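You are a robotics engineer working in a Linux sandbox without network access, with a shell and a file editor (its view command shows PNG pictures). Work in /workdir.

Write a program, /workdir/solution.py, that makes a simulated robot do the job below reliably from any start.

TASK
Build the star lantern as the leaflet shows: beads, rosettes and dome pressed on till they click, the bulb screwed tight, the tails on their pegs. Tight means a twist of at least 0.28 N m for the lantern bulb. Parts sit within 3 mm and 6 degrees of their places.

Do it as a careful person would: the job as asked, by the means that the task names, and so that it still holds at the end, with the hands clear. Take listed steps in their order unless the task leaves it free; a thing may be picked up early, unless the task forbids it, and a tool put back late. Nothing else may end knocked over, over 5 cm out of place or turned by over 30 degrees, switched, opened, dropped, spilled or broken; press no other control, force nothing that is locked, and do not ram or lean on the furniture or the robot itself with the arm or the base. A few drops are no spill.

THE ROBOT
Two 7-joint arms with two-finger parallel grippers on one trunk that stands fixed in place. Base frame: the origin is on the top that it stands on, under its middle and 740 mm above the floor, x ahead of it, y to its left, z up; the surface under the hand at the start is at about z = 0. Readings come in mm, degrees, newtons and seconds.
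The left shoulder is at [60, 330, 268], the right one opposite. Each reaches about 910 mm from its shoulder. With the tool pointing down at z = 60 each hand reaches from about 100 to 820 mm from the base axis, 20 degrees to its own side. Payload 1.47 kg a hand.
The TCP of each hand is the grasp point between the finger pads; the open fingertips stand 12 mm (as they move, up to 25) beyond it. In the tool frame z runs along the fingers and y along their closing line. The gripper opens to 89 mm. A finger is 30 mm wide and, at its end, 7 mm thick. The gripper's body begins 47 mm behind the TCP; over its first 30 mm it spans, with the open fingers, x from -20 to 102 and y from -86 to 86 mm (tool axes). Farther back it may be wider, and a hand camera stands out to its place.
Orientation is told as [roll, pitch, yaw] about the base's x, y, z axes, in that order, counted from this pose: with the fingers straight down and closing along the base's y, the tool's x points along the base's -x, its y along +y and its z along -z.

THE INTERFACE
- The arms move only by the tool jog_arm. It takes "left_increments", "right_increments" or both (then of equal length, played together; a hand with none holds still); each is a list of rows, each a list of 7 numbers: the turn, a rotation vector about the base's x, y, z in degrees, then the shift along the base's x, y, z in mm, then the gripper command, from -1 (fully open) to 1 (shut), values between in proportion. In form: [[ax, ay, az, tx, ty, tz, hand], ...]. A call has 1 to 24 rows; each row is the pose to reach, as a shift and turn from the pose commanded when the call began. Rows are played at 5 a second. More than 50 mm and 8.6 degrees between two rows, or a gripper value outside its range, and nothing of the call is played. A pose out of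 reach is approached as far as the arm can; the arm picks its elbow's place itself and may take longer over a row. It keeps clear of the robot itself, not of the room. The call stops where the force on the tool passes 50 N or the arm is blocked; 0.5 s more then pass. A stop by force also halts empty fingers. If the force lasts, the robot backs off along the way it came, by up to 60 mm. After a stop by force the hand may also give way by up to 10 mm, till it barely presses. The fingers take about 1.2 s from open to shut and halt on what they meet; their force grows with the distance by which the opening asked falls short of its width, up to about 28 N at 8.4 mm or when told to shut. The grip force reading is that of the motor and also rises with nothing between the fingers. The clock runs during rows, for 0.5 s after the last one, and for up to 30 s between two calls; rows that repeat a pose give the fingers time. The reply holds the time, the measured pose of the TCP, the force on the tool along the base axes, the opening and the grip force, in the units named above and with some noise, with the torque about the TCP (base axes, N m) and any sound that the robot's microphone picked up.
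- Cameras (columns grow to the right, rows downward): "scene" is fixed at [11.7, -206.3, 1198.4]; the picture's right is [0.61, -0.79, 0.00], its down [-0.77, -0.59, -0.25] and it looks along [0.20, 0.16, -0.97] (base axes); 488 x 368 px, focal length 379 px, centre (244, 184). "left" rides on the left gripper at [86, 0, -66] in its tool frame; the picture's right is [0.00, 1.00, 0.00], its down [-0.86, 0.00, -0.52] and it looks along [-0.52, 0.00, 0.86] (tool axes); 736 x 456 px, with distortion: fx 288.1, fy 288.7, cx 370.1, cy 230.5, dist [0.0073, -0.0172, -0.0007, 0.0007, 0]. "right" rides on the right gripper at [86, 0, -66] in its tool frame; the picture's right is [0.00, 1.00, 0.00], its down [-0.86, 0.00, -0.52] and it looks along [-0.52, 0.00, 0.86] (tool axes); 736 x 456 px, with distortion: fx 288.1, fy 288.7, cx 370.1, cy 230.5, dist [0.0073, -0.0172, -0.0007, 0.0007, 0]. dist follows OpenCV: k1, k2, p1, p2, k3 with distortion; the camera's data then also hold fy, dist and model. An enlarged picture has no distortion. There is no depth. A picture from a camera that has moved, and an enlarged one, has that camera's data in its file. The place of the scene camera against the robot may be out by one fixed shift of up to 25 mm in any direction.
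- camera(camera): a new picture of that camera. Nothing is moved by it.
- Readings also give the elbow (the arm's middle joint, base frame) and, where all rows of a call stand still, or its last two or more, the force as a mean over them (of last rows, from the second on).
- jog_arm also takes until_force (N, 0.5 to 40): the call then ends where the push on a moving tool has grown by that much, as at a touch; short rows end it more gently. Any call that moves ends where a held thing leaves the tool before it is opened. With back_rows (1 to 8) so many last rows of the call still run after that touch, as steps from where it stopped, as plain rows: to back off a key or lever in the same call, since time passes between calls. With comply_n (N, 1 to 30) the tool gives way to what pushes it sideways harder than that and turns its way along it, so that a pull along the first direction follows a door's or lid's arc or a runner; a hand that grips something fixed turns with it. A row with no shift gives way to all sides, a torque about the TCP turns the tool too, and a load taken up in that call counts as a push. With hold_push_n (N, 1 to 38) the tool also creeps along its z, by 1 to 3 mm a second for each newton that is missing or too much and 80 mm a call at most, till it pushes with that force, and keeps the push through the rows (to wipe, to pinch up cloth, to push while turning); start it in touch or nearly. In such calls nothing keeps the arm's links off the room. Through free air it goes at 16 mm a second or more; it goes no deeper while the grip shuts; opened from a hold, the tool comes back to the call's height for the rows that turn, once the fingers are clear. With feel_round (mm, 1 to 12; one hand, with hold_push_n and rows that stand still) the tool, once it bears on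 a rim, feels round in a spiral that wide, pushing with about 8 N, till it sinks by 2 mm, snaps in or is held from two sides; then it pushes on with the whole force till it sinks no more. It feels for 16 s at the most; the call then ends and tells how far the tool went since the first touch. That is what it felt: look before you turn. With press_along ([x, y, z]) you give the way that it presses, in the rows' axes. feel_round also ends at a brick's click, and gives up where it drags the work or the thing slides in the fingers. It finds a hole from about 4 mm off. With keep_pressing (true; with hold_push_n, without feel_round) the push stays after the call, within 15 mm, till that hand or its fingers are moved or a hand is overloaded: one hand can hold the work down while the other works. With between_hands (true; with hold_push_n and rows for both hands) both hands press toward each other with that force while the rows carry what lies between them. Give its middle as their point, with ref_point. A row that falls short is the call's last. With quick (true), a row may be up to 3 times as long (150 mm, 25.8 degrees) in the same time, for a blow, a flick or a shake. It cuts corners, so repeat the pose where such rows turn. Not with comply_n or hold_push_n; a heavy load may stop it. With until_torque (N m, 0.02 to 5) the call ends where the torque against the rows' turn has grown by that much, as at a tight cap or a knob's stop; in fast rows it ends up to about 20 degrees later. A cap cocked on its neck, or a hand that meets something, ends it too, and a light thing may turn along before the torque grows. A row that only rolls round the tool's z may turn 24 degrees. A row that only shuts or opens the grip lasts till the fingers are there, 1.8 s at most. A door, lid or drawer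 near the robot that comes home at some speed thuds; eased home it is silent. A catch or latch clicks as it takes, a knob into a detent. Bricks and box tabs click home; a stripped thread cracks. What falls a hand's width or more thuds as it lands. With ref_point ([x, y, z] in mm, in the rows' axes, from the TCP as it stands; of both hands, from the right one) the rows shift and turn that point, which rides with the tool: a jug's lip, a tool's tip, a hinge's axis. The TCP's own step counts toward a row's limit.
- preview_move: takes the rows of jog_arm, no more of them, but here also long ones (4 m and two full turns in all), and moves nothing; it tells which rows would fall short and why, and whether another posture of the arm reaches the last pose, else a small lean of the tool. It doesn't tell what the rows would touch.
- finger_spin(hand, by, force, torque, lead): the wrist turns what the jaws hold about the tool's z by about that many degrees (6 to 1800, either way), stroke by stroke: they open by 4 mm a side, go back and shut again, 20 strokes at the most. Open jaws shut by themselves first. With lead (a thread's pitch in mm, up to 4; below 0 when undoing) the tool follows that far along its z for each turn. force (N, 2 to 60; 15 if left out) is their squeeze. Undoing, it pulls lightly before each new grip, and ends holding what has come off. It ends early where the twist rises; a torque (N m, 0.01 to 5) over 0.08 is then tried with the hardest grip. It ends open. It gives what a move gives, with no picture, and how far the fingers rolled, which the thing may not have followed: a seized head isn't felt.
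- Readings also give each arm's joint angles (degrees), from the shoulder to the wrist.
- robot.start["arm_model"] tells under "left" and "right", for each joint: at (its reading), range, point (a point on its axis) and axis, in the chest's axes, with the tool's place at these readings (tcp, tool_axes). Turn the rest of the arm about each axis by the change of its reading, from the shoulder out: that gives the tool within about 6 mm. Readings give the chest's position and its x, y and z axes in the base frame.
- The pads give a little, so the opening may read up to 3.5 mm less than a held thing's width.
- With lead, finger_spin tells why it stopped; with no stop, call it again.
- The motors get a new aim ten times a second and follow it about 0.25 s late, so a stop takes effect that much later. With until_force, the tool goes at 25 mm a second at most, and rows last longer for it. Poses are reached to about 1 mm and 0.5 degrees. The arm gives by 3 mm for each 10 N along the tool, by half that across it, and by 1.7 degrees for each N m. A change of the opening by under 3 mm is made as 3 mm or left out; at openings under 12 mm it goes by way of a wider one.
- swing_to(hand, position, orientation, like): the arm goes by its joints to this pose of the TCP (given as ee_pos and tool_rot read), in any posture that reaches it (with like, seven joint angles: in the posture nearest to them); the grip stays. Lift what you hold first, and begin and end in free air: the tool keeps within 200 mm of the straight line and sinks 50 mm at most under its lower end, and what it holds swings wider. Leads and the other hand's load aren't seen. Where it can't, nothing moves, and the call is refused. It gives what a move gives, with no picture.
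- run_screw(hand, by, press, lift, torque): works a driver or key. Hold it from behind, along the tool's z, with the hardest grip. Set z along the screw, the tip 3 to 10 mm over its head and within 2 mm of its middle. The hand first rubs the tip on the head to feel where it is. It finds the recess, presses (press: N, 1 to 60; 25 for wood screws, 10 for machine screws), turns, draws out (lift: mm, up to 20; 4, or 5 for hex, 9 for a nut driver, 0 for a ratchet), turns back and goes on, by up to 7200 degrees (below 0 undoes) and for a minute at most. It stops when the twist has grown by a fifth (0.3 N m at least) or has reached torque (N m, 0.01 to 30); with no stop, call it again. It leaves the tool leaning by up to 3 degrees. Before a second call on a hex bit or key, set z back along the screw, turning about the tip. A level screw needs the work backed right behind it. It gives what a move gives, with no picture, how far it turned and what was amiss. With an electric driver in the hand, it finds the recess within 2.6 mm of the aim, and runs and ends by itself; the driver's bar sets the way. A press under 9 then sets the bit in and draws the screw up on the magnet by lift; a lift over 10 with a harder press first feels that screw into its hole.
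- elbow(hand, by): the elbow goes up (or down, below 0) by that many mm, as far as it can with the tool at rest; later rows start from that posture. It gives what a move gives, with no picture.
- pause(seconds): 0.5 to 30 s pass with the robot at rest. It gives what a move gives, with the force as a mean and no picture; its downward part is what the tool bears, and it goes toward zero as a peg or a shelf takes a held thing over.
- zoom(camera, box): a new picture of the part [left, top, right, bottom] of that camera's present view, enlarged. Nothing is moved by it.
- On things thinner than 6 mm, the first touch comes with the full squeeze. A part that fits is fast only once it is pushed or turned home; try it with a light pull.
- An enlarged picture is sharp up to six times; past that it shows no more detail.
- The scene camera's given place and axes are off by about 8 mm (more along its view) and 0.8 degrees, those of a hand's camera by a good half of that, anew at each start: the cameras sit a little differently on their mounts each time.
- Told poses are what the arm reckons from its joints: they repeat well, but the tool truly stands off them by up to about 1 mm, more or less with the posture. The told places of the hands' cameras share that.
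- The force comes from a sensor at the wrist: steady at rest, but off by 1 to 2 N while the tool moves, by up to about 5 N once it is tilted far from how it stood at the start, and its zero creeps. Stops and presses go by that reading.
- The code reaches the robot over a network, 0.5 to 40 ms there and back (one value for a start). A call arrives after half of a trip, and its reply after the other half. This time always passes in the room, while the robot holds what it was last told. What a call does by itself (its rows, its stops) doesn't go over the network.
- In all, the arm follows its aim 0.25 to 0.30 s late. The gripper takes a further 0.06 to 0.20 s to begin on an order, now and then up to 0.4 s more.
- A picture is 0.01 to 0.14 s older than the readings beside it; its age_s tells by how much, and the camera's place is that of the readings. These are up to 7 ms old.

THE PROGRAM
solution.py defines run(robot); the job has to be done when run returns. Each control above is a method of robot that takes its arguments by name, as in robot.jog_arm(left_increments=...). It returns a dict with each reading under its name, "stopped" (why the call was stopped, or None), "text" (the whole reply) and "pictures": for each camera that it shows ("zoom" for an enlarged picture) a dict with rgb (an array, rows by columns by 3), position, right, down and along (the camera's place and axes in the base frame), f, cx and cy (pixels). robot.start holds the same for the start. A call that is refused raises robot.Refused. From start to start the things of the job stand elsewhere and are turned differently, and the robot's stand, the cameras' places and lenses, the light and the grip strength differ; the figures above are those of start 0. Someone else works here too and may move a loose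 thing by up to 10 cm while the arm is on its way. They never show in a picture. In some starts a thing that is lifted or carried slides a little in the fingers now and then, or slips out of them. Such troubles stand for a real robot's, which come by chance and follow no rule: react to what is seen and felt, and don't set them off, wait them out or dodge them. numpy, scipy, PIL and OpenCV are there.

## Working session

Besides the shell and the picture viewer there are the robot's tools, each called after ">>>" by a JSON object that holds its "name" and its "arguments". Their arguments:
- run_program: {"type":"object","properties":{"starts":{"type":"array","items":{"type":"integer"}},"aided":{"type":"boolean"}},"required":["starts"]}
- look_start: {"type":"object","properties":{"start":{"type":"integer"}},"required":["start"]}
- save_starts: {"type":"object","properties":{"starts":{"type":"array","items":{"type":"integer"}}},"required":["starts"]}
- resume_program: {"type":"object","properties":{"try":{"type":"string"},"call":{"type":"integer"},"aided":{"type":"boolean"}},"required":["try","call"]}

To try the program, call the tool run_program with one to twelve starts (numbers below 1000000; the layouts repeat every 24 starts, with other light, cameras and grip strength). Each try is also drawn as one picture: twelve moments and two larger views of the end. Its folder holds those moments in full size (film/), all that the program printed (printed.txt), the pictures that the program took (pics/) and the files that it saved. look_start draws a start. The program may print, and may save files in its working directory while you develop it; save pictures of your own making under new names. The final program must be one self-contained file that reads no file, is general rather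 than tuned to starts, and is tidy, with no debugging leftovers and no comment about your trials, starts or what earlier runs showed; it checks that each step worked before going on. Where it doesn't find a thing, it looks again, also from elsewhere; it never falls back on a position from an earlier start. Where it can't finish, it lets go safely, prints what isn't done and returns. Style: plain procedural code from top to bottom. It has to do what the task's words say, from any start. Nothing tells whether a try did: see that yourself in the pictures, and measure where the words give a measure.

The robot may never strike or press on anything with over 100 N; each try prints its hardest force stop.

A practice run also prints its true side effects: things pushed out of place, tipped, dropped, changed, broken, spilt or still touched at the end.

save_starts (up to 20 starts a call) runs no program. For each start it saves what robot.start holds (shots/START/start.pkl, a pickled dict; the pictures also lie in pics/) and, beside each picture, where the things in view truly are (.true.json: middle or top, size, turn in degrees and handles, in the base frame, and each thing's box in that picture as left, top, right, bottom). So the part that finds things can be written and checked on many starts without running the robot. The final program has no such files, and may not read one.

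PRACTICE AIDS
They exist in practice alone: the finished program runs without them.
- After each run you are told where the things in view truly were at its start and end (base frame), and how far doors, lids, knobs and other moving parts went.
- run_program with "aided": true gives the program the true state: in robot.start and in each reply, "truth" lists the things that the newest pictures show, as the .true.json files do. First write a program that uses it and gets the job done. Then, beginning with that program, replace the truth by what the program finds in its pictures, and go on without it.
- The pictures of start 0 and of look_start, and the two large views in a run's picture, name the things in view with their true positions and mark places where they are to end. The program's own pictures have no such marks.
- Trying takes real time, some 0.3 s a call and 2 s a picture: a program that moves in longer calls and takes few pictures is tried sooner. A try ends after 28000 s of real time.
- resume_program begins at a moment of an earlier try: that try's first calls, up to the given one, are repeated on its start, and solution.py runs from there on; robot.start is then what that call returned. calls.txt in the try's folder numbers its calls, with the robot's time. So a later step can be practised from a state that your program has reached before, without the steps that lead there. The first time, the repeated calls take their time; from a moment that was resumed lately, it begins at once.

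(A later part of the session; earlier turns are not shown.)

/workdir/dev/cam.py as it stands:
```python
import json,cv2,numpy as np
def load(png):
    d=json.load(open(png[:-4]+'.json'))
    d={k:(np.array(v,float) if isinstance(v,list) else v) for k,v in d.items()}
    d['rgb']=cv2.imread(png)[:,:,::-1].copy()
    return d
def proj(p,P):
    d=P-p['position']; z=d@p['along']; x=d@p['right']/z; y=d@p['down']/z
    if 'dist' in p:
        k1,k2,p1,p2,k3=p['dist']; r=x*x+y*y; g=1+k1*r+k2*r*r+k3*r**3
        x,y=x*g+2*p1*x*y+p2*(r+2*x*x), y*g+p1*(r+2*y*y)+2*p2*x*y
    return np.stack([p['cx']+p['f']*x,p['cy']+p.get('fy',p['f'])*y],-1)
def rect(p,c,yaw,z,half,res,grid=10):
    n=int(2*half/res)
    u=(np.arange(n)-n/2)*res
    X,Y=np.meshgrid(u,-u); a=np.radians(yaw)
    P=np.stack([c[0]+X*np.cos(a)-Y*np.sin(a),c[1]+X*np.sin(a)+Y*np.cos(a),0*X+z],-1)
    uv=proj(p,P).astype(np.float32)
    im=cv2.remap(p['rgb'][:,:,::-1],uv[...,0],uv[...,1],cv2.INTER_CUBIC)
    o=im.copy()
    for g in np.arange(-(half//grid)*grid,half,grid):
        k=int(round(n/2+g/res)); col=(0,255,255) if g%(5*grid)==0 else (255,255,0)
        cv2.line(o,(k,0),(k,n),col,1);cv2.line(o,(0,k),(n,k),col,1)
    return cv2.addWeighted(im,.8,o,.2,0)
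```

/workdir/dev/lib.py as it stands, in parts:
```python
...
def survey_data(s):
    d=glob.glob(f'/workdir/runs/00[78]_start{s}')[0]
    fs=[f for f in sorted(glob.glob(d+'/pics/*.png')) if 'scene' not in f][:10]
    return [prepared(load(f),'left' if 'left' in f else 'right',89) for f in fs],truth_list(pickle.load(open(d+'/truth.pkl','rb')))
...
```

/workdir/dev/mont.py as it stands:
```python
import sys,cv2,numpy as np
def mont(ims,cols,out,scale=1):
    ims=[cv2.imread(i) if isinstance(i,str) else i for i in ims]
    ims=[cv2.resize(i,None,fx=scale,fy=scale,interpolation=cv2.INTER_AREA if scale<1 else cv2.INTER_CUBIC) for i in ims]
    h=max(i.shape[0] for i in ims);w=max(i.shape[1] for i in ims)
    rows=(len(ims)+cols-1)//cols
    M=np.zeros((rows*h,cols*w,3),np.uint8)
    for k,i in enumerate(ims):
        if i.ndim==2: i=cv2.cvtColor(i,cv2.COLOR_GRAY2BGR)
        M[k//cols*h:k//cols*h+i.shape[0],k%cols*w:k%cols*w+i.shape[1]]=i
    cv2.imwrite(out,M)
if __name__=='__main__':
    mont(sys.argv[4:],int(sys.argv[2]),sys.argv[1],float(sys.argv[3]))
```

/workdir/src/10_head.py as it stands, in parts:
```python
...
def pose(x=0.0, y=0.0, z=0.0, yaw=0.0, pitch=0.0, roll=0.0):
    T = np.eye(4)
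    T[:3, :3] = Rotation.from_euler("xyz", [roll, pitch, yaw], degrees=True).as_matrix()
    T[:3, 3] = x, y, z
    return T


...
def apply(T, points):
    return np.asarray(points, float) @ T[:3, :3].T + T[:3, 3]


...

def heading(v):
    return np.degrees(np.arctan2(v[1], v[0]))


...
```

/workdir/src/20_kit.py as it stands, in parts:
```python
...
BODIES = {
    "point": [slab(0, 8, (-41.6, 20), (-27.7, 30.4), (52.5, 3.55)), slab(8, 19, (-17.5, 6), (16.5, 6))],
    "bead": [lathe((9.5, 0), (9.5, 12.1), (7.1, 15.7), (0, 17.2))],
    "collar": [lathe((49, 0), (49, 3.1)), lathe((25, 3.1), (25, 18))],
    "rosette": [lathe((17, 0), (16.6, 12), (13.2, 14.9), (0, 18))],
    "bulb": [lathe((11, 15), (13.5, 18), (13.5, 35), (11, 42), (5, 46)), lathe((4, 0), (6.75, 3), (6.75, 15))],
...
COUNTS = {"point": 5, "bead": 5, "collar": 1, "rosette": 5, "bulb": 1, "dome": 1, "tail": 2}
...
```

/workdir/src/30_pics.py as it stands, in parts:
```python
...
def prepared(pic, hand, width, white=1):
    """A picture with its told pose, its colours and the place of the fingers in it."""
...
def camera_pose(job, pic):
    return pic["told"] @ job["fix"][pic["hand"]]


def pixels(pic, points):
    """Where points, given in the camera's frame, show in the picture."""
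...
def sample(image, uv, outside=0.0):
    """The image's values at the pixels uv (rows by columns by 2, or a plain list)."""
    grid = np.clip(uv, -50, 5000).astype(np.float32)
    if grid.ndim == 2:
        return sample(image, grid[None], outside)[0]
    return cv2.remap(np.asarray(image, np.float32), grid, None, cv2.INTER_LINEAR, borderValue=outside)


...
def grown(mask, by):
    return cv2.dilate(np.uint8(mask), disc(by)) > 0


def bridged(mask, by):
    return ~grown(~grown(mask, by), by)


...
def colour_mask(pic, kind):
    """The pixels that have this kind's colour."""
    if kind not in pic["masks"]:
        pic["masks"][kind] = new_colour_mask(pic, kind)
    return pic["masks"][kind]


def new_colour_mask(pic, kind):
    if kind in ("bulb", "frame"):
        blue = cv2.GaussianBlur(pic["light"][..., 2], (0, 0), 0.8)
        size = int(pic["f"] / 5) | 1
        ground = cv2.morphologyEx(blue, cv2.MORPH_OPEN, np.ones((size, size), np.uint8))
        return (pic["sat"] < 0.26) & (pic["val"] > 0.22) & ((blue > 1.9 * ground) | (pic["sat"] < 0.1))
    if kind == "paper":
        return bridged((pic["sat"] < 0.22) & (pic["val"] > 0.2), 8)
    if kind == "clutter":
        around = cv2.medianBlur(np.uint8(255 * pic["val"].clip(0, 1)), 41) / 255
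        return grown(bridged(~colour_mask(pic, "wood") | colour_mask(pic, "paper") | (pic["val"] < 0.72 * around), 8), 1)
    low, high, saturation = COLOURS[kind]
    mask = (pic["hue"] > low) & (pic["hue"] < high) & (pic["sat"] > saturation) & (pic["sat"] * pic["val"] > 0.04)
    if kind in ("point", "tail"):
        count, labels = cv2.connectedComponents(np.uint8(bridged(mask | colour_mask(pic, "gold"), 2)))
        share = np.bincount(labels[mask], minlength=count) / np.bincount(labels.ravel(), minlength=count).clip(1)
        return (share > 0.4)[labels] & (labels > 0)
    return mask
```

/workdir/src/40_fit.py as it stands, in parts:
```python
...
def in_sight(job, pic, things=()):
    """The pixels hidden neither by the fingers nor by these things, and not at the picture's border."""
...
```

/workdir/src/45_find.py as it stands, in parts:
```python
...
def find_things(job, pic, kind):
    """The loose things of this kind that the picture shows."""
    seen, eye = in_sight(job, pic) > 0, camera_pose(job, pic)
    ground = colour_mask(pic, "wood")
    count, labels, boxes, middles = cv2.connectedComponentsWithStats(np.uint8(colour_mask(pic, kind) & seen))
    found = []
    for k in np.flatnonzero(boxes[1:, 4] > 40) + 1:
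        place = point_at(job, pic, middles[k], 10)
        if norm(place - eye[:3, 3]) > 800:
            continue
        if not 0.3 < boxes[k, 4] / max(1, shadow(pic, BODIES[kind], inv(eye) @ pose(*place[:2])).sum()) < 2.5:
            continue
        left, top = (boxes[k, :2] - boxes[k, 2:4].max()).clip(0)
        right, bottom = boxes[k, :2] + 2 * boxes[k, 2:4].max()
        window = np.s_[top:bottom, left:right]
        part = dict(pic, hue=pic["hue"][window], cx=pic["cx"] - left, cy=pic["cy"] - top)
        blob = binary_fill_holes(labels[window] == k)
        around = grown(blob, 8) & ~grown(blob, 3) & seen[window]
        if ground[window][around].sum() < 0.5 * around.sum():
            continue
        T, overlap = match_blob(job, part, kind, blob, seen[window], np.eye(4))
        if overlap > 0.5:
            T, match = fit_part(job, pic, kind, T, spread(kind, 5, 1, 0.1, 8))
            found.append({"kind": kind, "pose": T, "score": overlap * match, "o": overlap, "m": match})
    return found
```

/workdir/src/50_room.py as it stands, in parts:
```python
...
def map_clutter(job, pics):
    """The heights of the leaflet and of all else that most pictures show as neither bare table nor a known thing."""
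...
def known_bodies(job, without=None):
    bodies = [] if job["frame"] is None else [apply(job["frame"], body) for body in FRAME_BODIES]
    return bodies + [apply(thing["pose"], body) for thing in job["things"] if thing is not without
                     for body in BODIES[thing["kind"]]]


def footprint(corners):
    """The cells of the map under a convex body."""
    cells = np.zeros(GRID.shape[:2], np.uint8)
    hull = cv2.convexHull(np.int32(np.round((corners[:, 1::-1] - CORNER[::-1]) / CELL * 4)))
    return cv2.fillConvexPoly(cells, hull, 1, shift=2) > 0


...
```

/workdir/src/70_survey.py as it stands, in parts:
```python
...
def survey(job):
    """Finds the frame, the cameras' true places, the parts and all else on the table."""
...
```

>>> {"name": "run_program", "arguments": {"starts": [0,6,14,19,22,8], "aided": true}}

```text
start 0: the program ran to its end; ended at 95 s after 43 calls; force stops 0; side effects: none; picture: runs/013_start0/film.png
truly, at the start (base frame, mm): lantern frame middle [292.0, -186.0, 21.0], turned -176.0 degrees; red star point middle [293.0, 285.0, 10.0], turned 176.0 degrees; red star point middle [165.0, 95.0, 10.0], turned -32.0 degrees; red star point middle [163.0, 252.0, 10.0], turned 74.0 degrees; red star point middle [186.0, 392.0, 10.0], turned -111.0 degrees; red star point middle [346.0, 34.0, 10.0], turned 43.0 degrees; blue collar middle [422.0, 202.0, 9.0], turned -9.0 degrees; pink lantern tail middle [555.0, 305.0, 7.0], turned -52.0 degrees; pink lantern tail middle [424.0, 336.0, 7.0], turned 166.0 degrees; yellow bead middle [470.0, -463.0, 9.0], turned -60.0 degrees; green rosette middle [176.0, -474.0, 9.0], turned -47.0 degrees; yellow bead middle [315.0, -455.0, 9.0], turned 168.0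 degrees; green rosette middle [300.0, -387.0, 9.0], turned 127.0 degrees; yellow bead middle [246.0, -375.0, 9.0], turned 176.0 degrees; green rosette middle [117.0, -491.0, 9.0], turned -170.0 degrees; yellow bead middle [213.0, -550.0, 9.0], turned -78.0 degrees
truly, at the end (base frame, mm): lantern frame middle [292.0, -186.0, 21.0], turned -176.0 degrees; red star point middle [293.0, 285.0, 10.0], turned 176.0 degrees; red star point middle [165.0, 95.0, 10.0], turned -32.0 degrees; red star point middle [163.0, 252.0, 10.0], turned 74.0 degrees; red star point middle [186.0, 392.0, 10.0], turned -111.0 degrees; red star point middle [346.0, 34.0, 10.0], turned 43.0 degrees; blue collar middle [422.0, 202.0, 9.0], turned -9.0 degrees; pink lantern tail middle [555.0, 305.0, 7.0], turned -52.0 degrees; pink lantern tail middle [424.0, 336.0, 7.0], turned 166.0 degrees; yellow bead middle [470.0, -463.0, 9.0], turned -60.0 degrees; green rosette middle [176.0, -474.0, 9.0], turned -47.0 degrees; yellow bead middle [315.0, -455.0, 9.0], turned 168.0 degrees; green rosette middle [300.0, -387.0, 9.0], turned 127.0 degrees; yellow bead middle [246.0, -375.0, 9.0], turned 176.0 degrees; green rosette middle [117.0, -491.0, 9.0], turned -170.0 degrees; yellow bead middle [213.0, -550.0, 9.0], turned -78.0 degrees

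start 6: the program ran to its end; ended at 97 s after 43 calls; force stops 0; side effects: none; picture: runs/013_start6/film.png
truly, at the start (base frame, mm): lantern frame middle [359.0, -125.0, 21.0], turned -90.0 degrees; red star point middle [266.0, 150.0, 10.0], turned -176.0 degrees; red star point middle [148.0, 163.0, 10.0], turned -78.0 degrees; red star point middle [175.0, 301.0, 10.0], turned 28.0 degrees; red star point middle [249.0, 442.0, 10.0], turned 26.0 degrees; red star point middle [428.0, 92.0, 10.0], turned 29.0 degrees; blue collar middle [413.0, 242.0, 9.0], turned -90.0 degrees; pink lantern tail middle [551.0, 312.0, 7.0], turned -112.0 degrees; pink lantern tail middle [302.0, 284.0, 7.0], turned -69.0 degrees; yellow bead middle [505.0, -338.0, 9.0], turned -15.0 degrees; green rosette middle [152.0, -504.0, 9.0], turned 107.0 degrees; yellow bead middle [672.0, -354.0, 9.0], turned 109.0 degrees; green rosette middle [608.0, -315.0, 9.0], turned -132.0 degrees; yellow bead middle [144.0, -203.0, 9.0], turned -115.0 degrees; green rosette middle [344.0, -302.0, 9.0], turned -107.0 degrees; yellow bead middle [476.0, -294.0, 9.0], turned -148.0 degrees
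truly, at the end (base frame, mm): lantern frame middle [359.0, -125.0, 21.0], turned -90.0 degrees; red star point middle [266.0, 150.0, 10.0], turned -176.0 degrees; red star point middle [148.0, 163.0, 10.0], turned -78.0 degrees; red star point middle [175.0, 301.0, 10.0], turned 28.0 degrees; red star point middle [249.0, 442.0, 10.0], turned 26.0 degrees; red star point middle [428.0, 92.0, 10.0], turned 29.0 degrees; blue collar middle [413.0, 242.0, 9.0], turned -90.0 degrees; pink lantern tail middle [551.0, 312.0, 7.0], turned -112.0 degrees; pink lantern tail middle [302.0, 284.0, 7.0], turned -69.0 degrees; yellow bead middle [505.0, -338.0, 9.0], turned -15.0 degrees; green rosette middle [152.0, -504.0, 9.0], turned 107.0 degrees; yellow bead middle [672.0, -354.0, 9.0], turned 109.0 degrees; green rosette middle [608.0, -315.0, 9.0], turned -132.0 degrees; yellow bead middle [144.0, -203.0, 9.0], turned -115.0 degrees; green rosette middle [344.0, -302.0, 9.0], turned -107.0 degrees; yellow bead middle [476.0, -294.0, 9.0], turned -148.0 degrees

start 14: the program ran to its end; ended at 97 s after 43 calls; force stops 0; side effects: none; picture: runs/013_start14/film.png
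truly, at the start (base frame, mm): lantern frame middle [365.0, -205.0, 21.0], turned -89.0 degrees; red star point middle [264.0, 56.0, 10.0], turned 144.0 degrees; red star point middle [229.0, 163.0, 10.0], turned -5.0 degrees; red star point middle [304.0, 261.0, 10.0], turned 1.0 degrees; red star point middle [488.0, 39.0, 10.0], turned 105.0 degrees; blue collar middle [490.0, 172.0, 9.0], turned 166.0 degrees; pink lantern tail middle [437.0, 283.0, 7.0], turned 175.0 degrees; pink lantern tail middle [354.0, 376.0, 7.0], turned -28.0 degrees; yellow bead middle [250.0, -618.0, 9.0], turned -150.0 degrees; green rosette middle [628.0, -508.0, 9.0], turned 99.0 degrees; yellow bead middle [573.0, -490.0, 9.0], turned -146.0 degrees; green rosette middle [296.0, -384.0, 9.0], turned -106.0 degrees; yellow bead middle [426.0, -502.0, 9.0], turned -179.0 degrees; green rosette middle [137.0, -469.0, 9.0], turned 142.0 degrees; yellow bead middle [298.0, -472.0, 9.0], turned -140.0 degrees; green rosette middle [513.0, -441.0, 9.0], turned -106.0 degrees
truly, at the end (base frame, mm): lantern frame middle [365.0, -205.0, 21.0], turned -89.0 degrees; red star point middle [264.0, 56.0, 10.0], turned 144.0 degrees; red star point middle [229.0, 163.0, 10.0], turned -5.0 degrees; red star point middle [304.0, 261.0, 10.0], turned 1.0 degrees; red star point middle [52.0, 182.0, 10.0], turned 105.0 degrees; red star point middle [488.0, 39.0, 10.0], turned 105.0 degrees; blue collar middle [490.0, 172.0, 9.0], turned 166.0 degrees; pink lantern tail middle [437.0, 283.0, 7.0], turned 175.0 degrees; yellow bead middle [250.0, -618.0, 9.0], turned -150.0 degrees; green rosette middle [628.0, -508.0, 9.0], turned 99.0 degrees; yellow bead middle [573.0, -490.0, 9.0],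 turned -146.0 degrees; green rosette middle [296.0, -384.0, 9.0], turned -106.0 degrees; yellow bead middle [426.0, -502.0, 9.0], turned -179.0 degrees; green rosette middle [137.0, -469.0, 9.0], turned 142.0 degrees; yellow bead middle [298.0, -472.0, 9.0], turned -140.0 degrees; green rosette middle [513.0, -441.0, 9.0], turned -106.0 degrees

start 19: the program ran to its end; ended at 96 s after 43 calls; force stops 0; side effects: none; picture: runs/013_start19/film.png
truly, at the start (base frame, mm): lantern frame middle [338.0, -211.0, 21.0], turned -90.0 degrees; red star point middle [245.0, 13.0, 10.0], turned -40.0 degrees; red star point middle [189.0, 137.0, 10.0], turned -21.0 degrees; red star point middle [615.0, 239.0, 10.0], turned 88.0 degrees; red star point middle [399.0, 351.0, 10.0], turned -170.0 degrees; red star point middle [451.0, 6.0, 10.0], turned -38.0 degrees; blue collar middle [366.0, 147.0, 9.0], turned 88.0 degrees; pink lantern tail middle [222.0, 258.0, 7.0], turned -69.0 degrees; pink lantern tail middle [185.0, 382.0, 7.0], turned 5.0 degrees; yellow bead middle [397.0, -488.0, 9.0], turned -153.0 degrees; green rosette middle [333.0, -475.0, 9.0], turned 74.0 degrees; yellow bead middle [279.0, -489.0, 9.0], turned 58.0 degrees; green rosette middle [670.0, -381.0, 9.0], turned 68.0 degrees; yellow bead middle [315.0, -402.0, 9.0], turned -135.0 degrees; green rosette middle [267.0, -568.0, 9.0], turned -140.0 degrees; yellow bead middle [604.0, -511.0, 9.0], turned -74.0 degrees
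truly, at the end (base frame, mm): lantern frame middle [338.0, -211.0, 21.0], turned -90.0 degrees; red star point middle [245.0, 13.0, 10.0], turned -40.0 degrees; red star point middle [189.0, 137.0, 10.0], turned -21.0 degrees; red star point middle [615.0, 239.0, 10.0], turned 88.0 degrees; red star point middle [399.0, 351.0, 10.0], turned -170.0 degrees; red star point middle [451.0, 6.0, 10.0], turned -38.0 degrees; blue collar middle [366.0, 147.0, 9.0], turned 88.0 degrees; pink lantern tail middle [222.0, 258.0, 7.0], turned -69.0 degrees; pink lantern tail middle [185.0, 382.0, 7.0], turned 5.0 degrees; yellow bead middle [397.0, -488.0, 9.0], turned -153.0 degrees; green rosette middle [333.0, -475.0, 9.0], turned 74.0 degrees; yellow bead middle [279.0, -489.0, 9.0], turned 58.0 degrees; green rosette middle [670.0, -381.0, 9.0], turned 68.0 degrees; yellow bead middle [315.0, -402.0, 9.0], turned -135.0 degrees; green rosette middle [267.0, -568.0, 9.0], turned -140.0 degrees; yellow bead middle [604.0, -511.0, 9.0], turned -74.0 degrees

start 22: the program ran to its end; ended at 94 s after 40 calls; force stops 0; side effects: none; picture: runs/013_start22/film.png
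truly, at the start (base frame, mm): lantern frame middle [381.0, 443.0, 21.0], turned -175.0 degrees; red star point middle [92.0, 535.0, 10.0], turned -141.0 degrees; red star point middle [270.0, 733.0, 10.0], turned -8.0 degrees; red star point middle [316.0, 998.0, 10.0], turned -11.0 degrees; red star point middle [174.0, 862.0, 10.0], turned -157.0 degrees; red star point middle [436.0, 650.0, 10.0], turned -1.0 degrees; blue collar middle [410.0, 771.0, 9.0], turned -82.0 degrees; pink lantern tail middle [638.0, 876.0, 7.0], turned -23.0 degrees; pink lantern tail middle [563.0, 768.0, 7.0], turned 128.0 degrees; yellow bead middle [366.0, 78.0, 9.0], turned 168.0 degrees; green rosette middle [497.0, 233.0, 9.0], turned 137.0 degrees; yellow bead middle [269.0, 117.0, 9.0], turned 69.0 degrees; green rosette middle [131.0, 140.0, 9.0], turned -37.0 degrees; yellow bead middle [460.0, 175.0, 9.0], turned -100.0 degrees; green rosette middle [175.0, 269.0, 9.0], turned -179.0 degrees; yellow bead middle [551.0, 219.0, 9.0], turned 160.0 degrees
truly, at the end (base frame, mm): lantern frame middle [381.0, 443.0, 21.0], turned -175.0 degrees; red star point middle [92.0, 535.0, 10.0], turned -141.0 degrees; red star point middle [270.0, 733.0, 10.0], turned -8.0 degrees; red star point middle [174.0, 862.0, 10.0], turned -157.0 degrees; red star point middle [436.0, 650.0, 10.0], turned -1.0 degrees; blue collar middle [410.0, 771.0, 9.0], turned -82.0 degrees; pink lantern tail middle [638.0, 876.0, 7.0], turned -23.0 degrees; pink lantern tail middle [563.0, 768.0, 7.0], turned 128.0 degrees; yellow bead middle [366.0, 78.0, 9.0], turned 168.0 degrees; green rosette middle [497.0, 233.0, 9.0], turned 137.0 degrees; yellow bead middle [269.0, 117.0, 9.0], turned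 69.0 degrees; green rosette middle [131.0, 140.0, 9.0], turned -37.0 degrees; yellow bead middle [460.0, 175.0, 9.0], turned -100.0 degrees; green rosette middle [175.0, 269.0, 9.0], turned -179.0 degrees; yellow bead middle [551.0, 219.0, 9.0], turned 160.0 degrees; green rosette middle [264.0, 65.0, 9.0], turned 40.0 degrees

start 8: the program ran to its end; ended at 94 s after 41 calls; force stops 0; side effects: none; picture: runs/013_start8/film.png
truly, at the start (base frame, mm): lantern frame middle [382.0, 381.0, 21.0], turned -88.0 degrees; red star point middle [110.0, 908.0, 10.0], turned 15.0 degrees; red star point middle [199.0, 734.0, 10.0], turned -75.0 degrees; red star point middle [104.0, 556.0, 10.0], turned 171.0 degrees; red star point middle [632.0, 849.0, 10.0], turned 28.0 degrees; red star point middle [440.0, 644.0, 10.0], turned 92.0 degrees; blue collar middle [388.0, 787.0, 9.0], turned 34.0 degrees; pink lantern tail middle [524.0, 775.0, 7.0], turned -91.0 degrees; pink lantern tail middle [286.0, 935.0, 7.0], turned -140.0 degrees; yellow bead middle [574.0, 171.0, 9.0], turned 37.0 degrees; green rosette middle [221.0, 129.0, 9.0], turned -112.0 degrees; yellow bead middle [401.0, 123.0, 9.0], turned 148.0 degrees; green rosette middle [341.0, 25.0, 9.0], turned -54.0 degrees; yellow bead middle [238.0, -25.0, 9.0], turned 117.0 degrees; green rosette middle [301.0, 142.0, 9.0], turned 77.0 degrees; yellow bead middle [562.0, 38.0, 9.0], turned -65.0 degrees
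truly, at the end (base frame, mm): lantern frame middle [382.0, 381.0, 21.0], turned -88.0 degrees; red star point middle [199.0, 734.0, 10.0], turned -75.0 degrees; red star point middle [104.0, 556.0, 10.0], turned 171.0 degrees; red star point middle [440.0, 644.0, 10.0], turned 92.0 degrees; pink lantern tail middle [286.0, 935.0, 7.0], turned -140.0 degrees; yellow bead middle [574.0, 171.0, 9.0], turned 37.0 degrees; green rosette middle [221.0, 129.0, 9.0], turned -112.0 degrees; yellow bead middle [401.0, 123.0, 9.0], turned 148.0 degrees; green rosette middle [341.0, 25.0, 9.0], turned -54.0 degrees; yellow bead middle [238.0, -25.0, 9.0], turned 117.0 degrees; green rosette middle [301.0, 142.0, 9.0], turned 77.0 degrees; yellow bead middle [562.0, 38.0, 9.0], turned -65.0 degrees; green rosette middle [150.0, 42.0, 9.0], turned -71.0 degrees; yellow bead middle [474.0, 60.0, 9.0], turned 18.0 degrees; green rosette middle [460.0, 119.0, 9.0], turned -125.0 degrees; lantern bulb middle [315.0, 197.0, 23.0], turned 1.0 degrees
```

```bash
cd /workdir && grep -h -i "calib\|stop\|short" runs/013_*/log.txt | cut -c1-260
cat >> src/45_find.py <<'E'
def gather_things(job, pics, kind):
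    """The things of this kind that the pictures agree on, the surest first."""
    groups = []
    for thing in sorted((thing for pic in pics for thing in find_things(job, pic, kind)), key=lambda t: -t["score"]):
        group = next((group for group in groups if apart(group["pose"], thing["pose"]) < 18), None)
        if group:
            group["score"] += thing["score"]
        else:
            groups.append(thing)
    for group, pic in itertools.product(groups, pics):
        uv = pixels(pic, apply(inv(camera_pose(job, pic)) @ group["pose"], [BODIES[kind][0].mean(0)]))
        group["score"] -= 0.5 * sample(~colour_mask(pic, "clutter"), uv)[0]
    return sorted((group for group in groups if group["score"] > 0), key=lambda group: -group["score"])


E
python3 - <<'E'
s=open('/workdir/src/10_head.py').read()
s=s.replace('def heading','''def apart(A, B):
    return norm((A - B)[:2, 3])


def heading''')
open('/workdir/src/10_head.py','w').write(s)
s=open('/workdir/src/45_find.py').read()
s=s.replace('"score": overlap * match, "o": overlap, "m": match','"score": overlap * match * min(1, (eye[2, 3] / norm(place - eye[:3, 3])) ** 0.5)')
open('/workdir/src/45_find.py','w').write(s)
s=open('/workdir/src/30_pics.py').read()
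s=s.replace('''        return grown(bridged(~colour_mask(pic, "wood") | colour_mask(pic, "paper") | (pic["val"] < 0.72 * around), 8), 1)
''','''        odd = ~colour_mask(pic, "wood") | colour_mask(pic, "paper") | colour_mask(pic, "dome") | (pic["val"] < 0.72 * around)
        return grown(bridged(odd, 8), 1)
''')
open('/workdir/src/30_pics.py','w').write(s)
E
cat > dev/t6.py <<'E'
from lib import *
import time
ims=[]
for f in sys.argv[1:]:
    job=pickle.load(open(f+'/survey.pkl','rb')); pics=[prepared(p,p['hand'],p['width'],job['white'][p['hand']]) for p in job['pics']]
    job['things']=[]; line=f[5:]
    for kind,n in COUNTS.items():
        G=gather_things(job,pics,kind); job['things']+=G[:n]
        line+=' %s %s/%s'%(kind[:2],'%.1f'%G[n-1]['score'] if len(G)>=n else 'NONE','%.1f%s'%(G[n]['score'],G[n]['pose'][:2,3].round()) if len(G)>n else '-')
    print(line)
    h=map_clutter(job,pics)
    im=cv2.applyColorMap(np.uint8(255*np.sqrt(h/350)),cv2.COLORMAP_JET); im[h==0]=0
    for b in known_bodies(job): m=footprint(b); im[m&grown(~m,1)]=255
    ims.append(im[::-1,::-1][40:420,20:-120].copy())
mont(ims,min(2,len(ims)),'/workdir/pics/a.png',.8)
E
python3 dev/t6.py runs/013_*
```

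```text
calib [ 292.76 -189.79    0.45 -175.58   -2.52    0.92    6.25    0.09    0.32   -0.08    2.27    1.53    5.2     0.29   -0.25   -0.15] [0.77 1.51 0.2  0.24 0.2  0.15 0.1  0.31 0.45 0.18 1.58 0.54 0.34 0.25]
calib [ 368.17 -205.25   -0.52  -88.88    0.58   -3.92   -9.2    -0.02   -0.14    0.15    5.26   -0.87   -9.66   -0.21   -0.2    -0.1 ] [0.14 0.12 0.07 0.19 0.15 0.29 0.24 0.15 0.25 0.29 0.5  0.48 0.35 0.46]
calib [ 342.31 -210.54   -0.14  -89.79    0.97    3.32   -4.98    0.2    -0.05    0.15   -5.32    1.82    6.2    -0.21    0.07    0.24] [0.28 0.1  0.07 0.56 0.25 0.2  0.15 0.51 0.13 0.46 0.14 0.17 0.16]
   # 26 t57 jog_ar r  [307.4, 384.9, 143.9] [-0.3, -24.9, 28.7] F [0.1, -0.5, -0.2] w 88.8 0.1 right hand out of reach, approached as far as the arm can: row 1 (row 1: the arm would meet the other arm; short by 8.0 mm and 2.0 degrees) | right joints allow a tu
calib [ 381.09  439.85    0.03 -175.37   -1.9     0.75   -0.77   -0.1    -0.3     0.13   -3.03   -2.69    1.3    -0.23   -0.36   -0.28] [0.2  0.08 0.18 0.17 0.45 0.04 0.12 0.13 0.07]
calib [ 362.14 -124.39    0.07  -90.03   -4.14    0.5    12.08   -0.25   -0.15   -0.07   -0.41    1.76   -3.24   -0.13    0.08   -0.48] [0.95 0.26 0.15 0.15 0.31 0.08 0.28 0.3  0.27 0.3  0.26 0.29 0.17 0.39]
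   # 28 t60 jog_ar r  [314.3, 330.9, 144.6] [0.0, -25.2, 4.1] F [0.1, -0.3, 0.0] w 88.8 0.1 right hand out of reach, approached as far as the arm can: row 16 (row 16: the arm would meet the other arm; short by 8.0 mm and 3.0 degrees) | right joints allow a tur
calib [385.77 380.87  -0.01 -87.93   0.24   0.65   3.69  -0.35  -0.07   0.02  -0.62   1.2    1.2   -0.24  -0.33   0.21] [0.08 0.03 0.15 0.13 1.12 0.51 0.38 0.17 0.1  0.23]
013_start0 po 2.6/0.5[159.  92.] be 2.2/- co 5.6/- ro 3.4/0.2[ 819. -429.] bu 3.3/0.5[560.  73.] do 3.7/- ta 1.3/1.0[524. 328.]
013_start14 po 2.8/0.3[493.  11.] be 2.1/- co 5.8/- ro 3.4/- bu 0.4/0.4[ 665. -132.] do 0.7/- ta 0.8/0.4[399. 275.]
013_start19 po 1.6/- be 3.0/- co 4.9/- ro 1.2/- bu 2.5/0.3[753. -65.] do 3.7/- ta 1.4/-
013_start22 po 0.4/0.2[ 324. 1052.] be 0.3/- co 3.8/0.5[419. 789.] ro 3.0/- bu 0.4/0.4[202.  72.] do 3.9/- ta 0.6/-
013_start6 po 2.1/0.3[288. 150.] be 0.5/- co 4.2/0.6[406. 263.] ro 1.6/- bu 0.6/0.5[ 148. -401.] do 3.4/0.1[-159.  821.] ta 1.2/-
013_start8 po 0.9/0.4[104. 572.] be 2.8/0.1[-66. 527.] co 3.2/- ro 2.5/- bu 2.8/0.4[684. 522.] do 5.0/- ta 1.1/0.3[309. 998.]
```

View /workdir/pics/a.png

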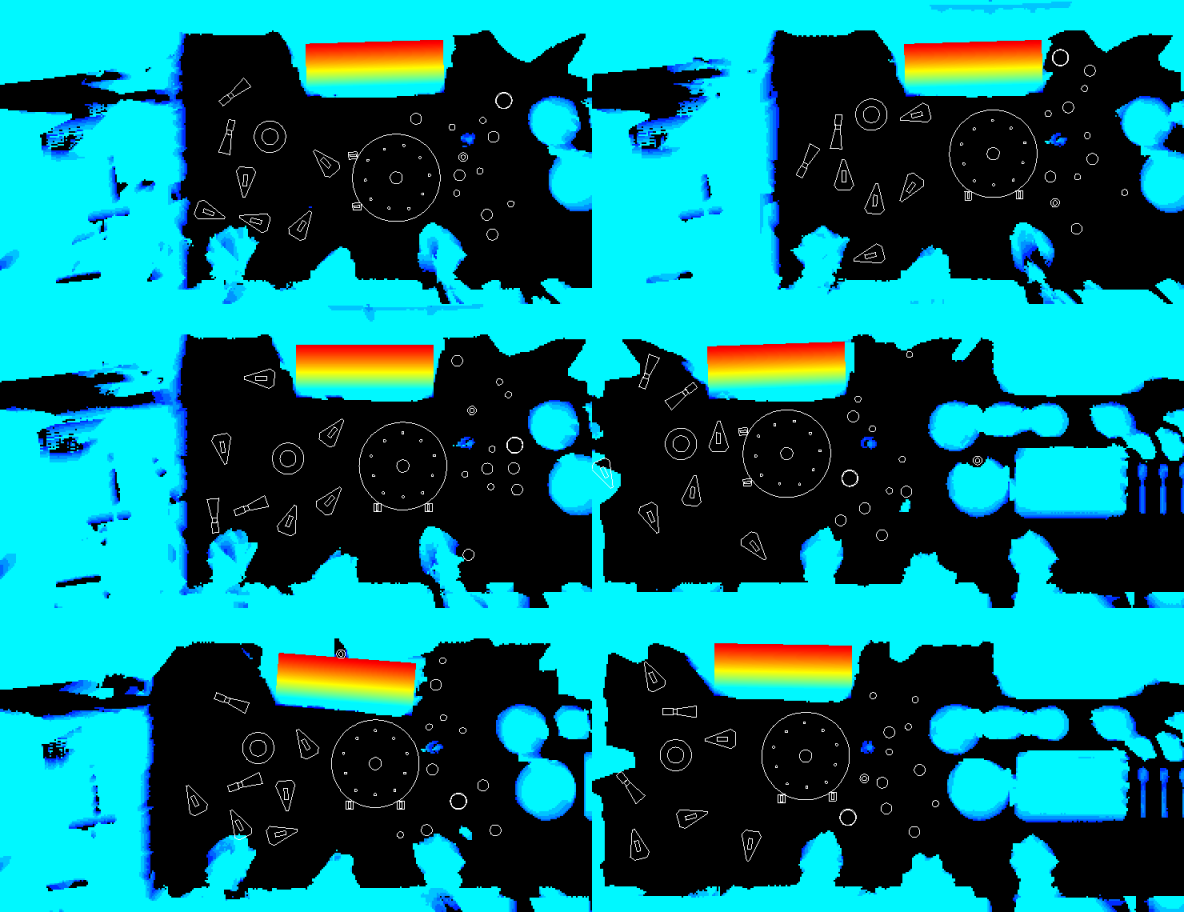

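```bash
cd /workdir && cat > dev/t8.py <<'E'
from lib import *
ims=[]
for f,P in (('013_start6',(148,-401)),('013_start22',(202,72)),('013_start14',(215,-398))):
    job=pickle.load(open('/workdir/runs/'+f+'/survey.pkl','rb')); pics=[prepared(p,p['hand'],p['width'],job['white'][p['hand']]) for p in job['pics']]
    for p in pics:
        u,v=pixels(p,apply(inv(camera_pose(job,p)),[*P,25])).astype(int)
        if 40<u<696 and 40<v<416 and in_sight(job,p)[v,u]:
            w=np.s_[v-40:v+40,u-40:u+40]
            r=[t['score'] for t in find_things(job,p,'bulb') if apart(t['pose'],pose(*P))<30]
            im=cv2.resize(np.hstack([p['rgb'][w][...,::-1],np.uint8(np.dstack([colour_mask(p,'bulb')[w]*255,colour_mask(p,'bulb')[w]*255,colour_mask(p,'wood')[w]*120]))]),None,fx=1.5,fy=1.5)
            cv2.putText(im,str(np.round(r,2)),(2,12),0,.45,(0,255,0)); ims.append(im)
mont(ims,5,'/workdir/pics/a.png')
E
python3 dev/t8.py
```

```text
(no output)
```

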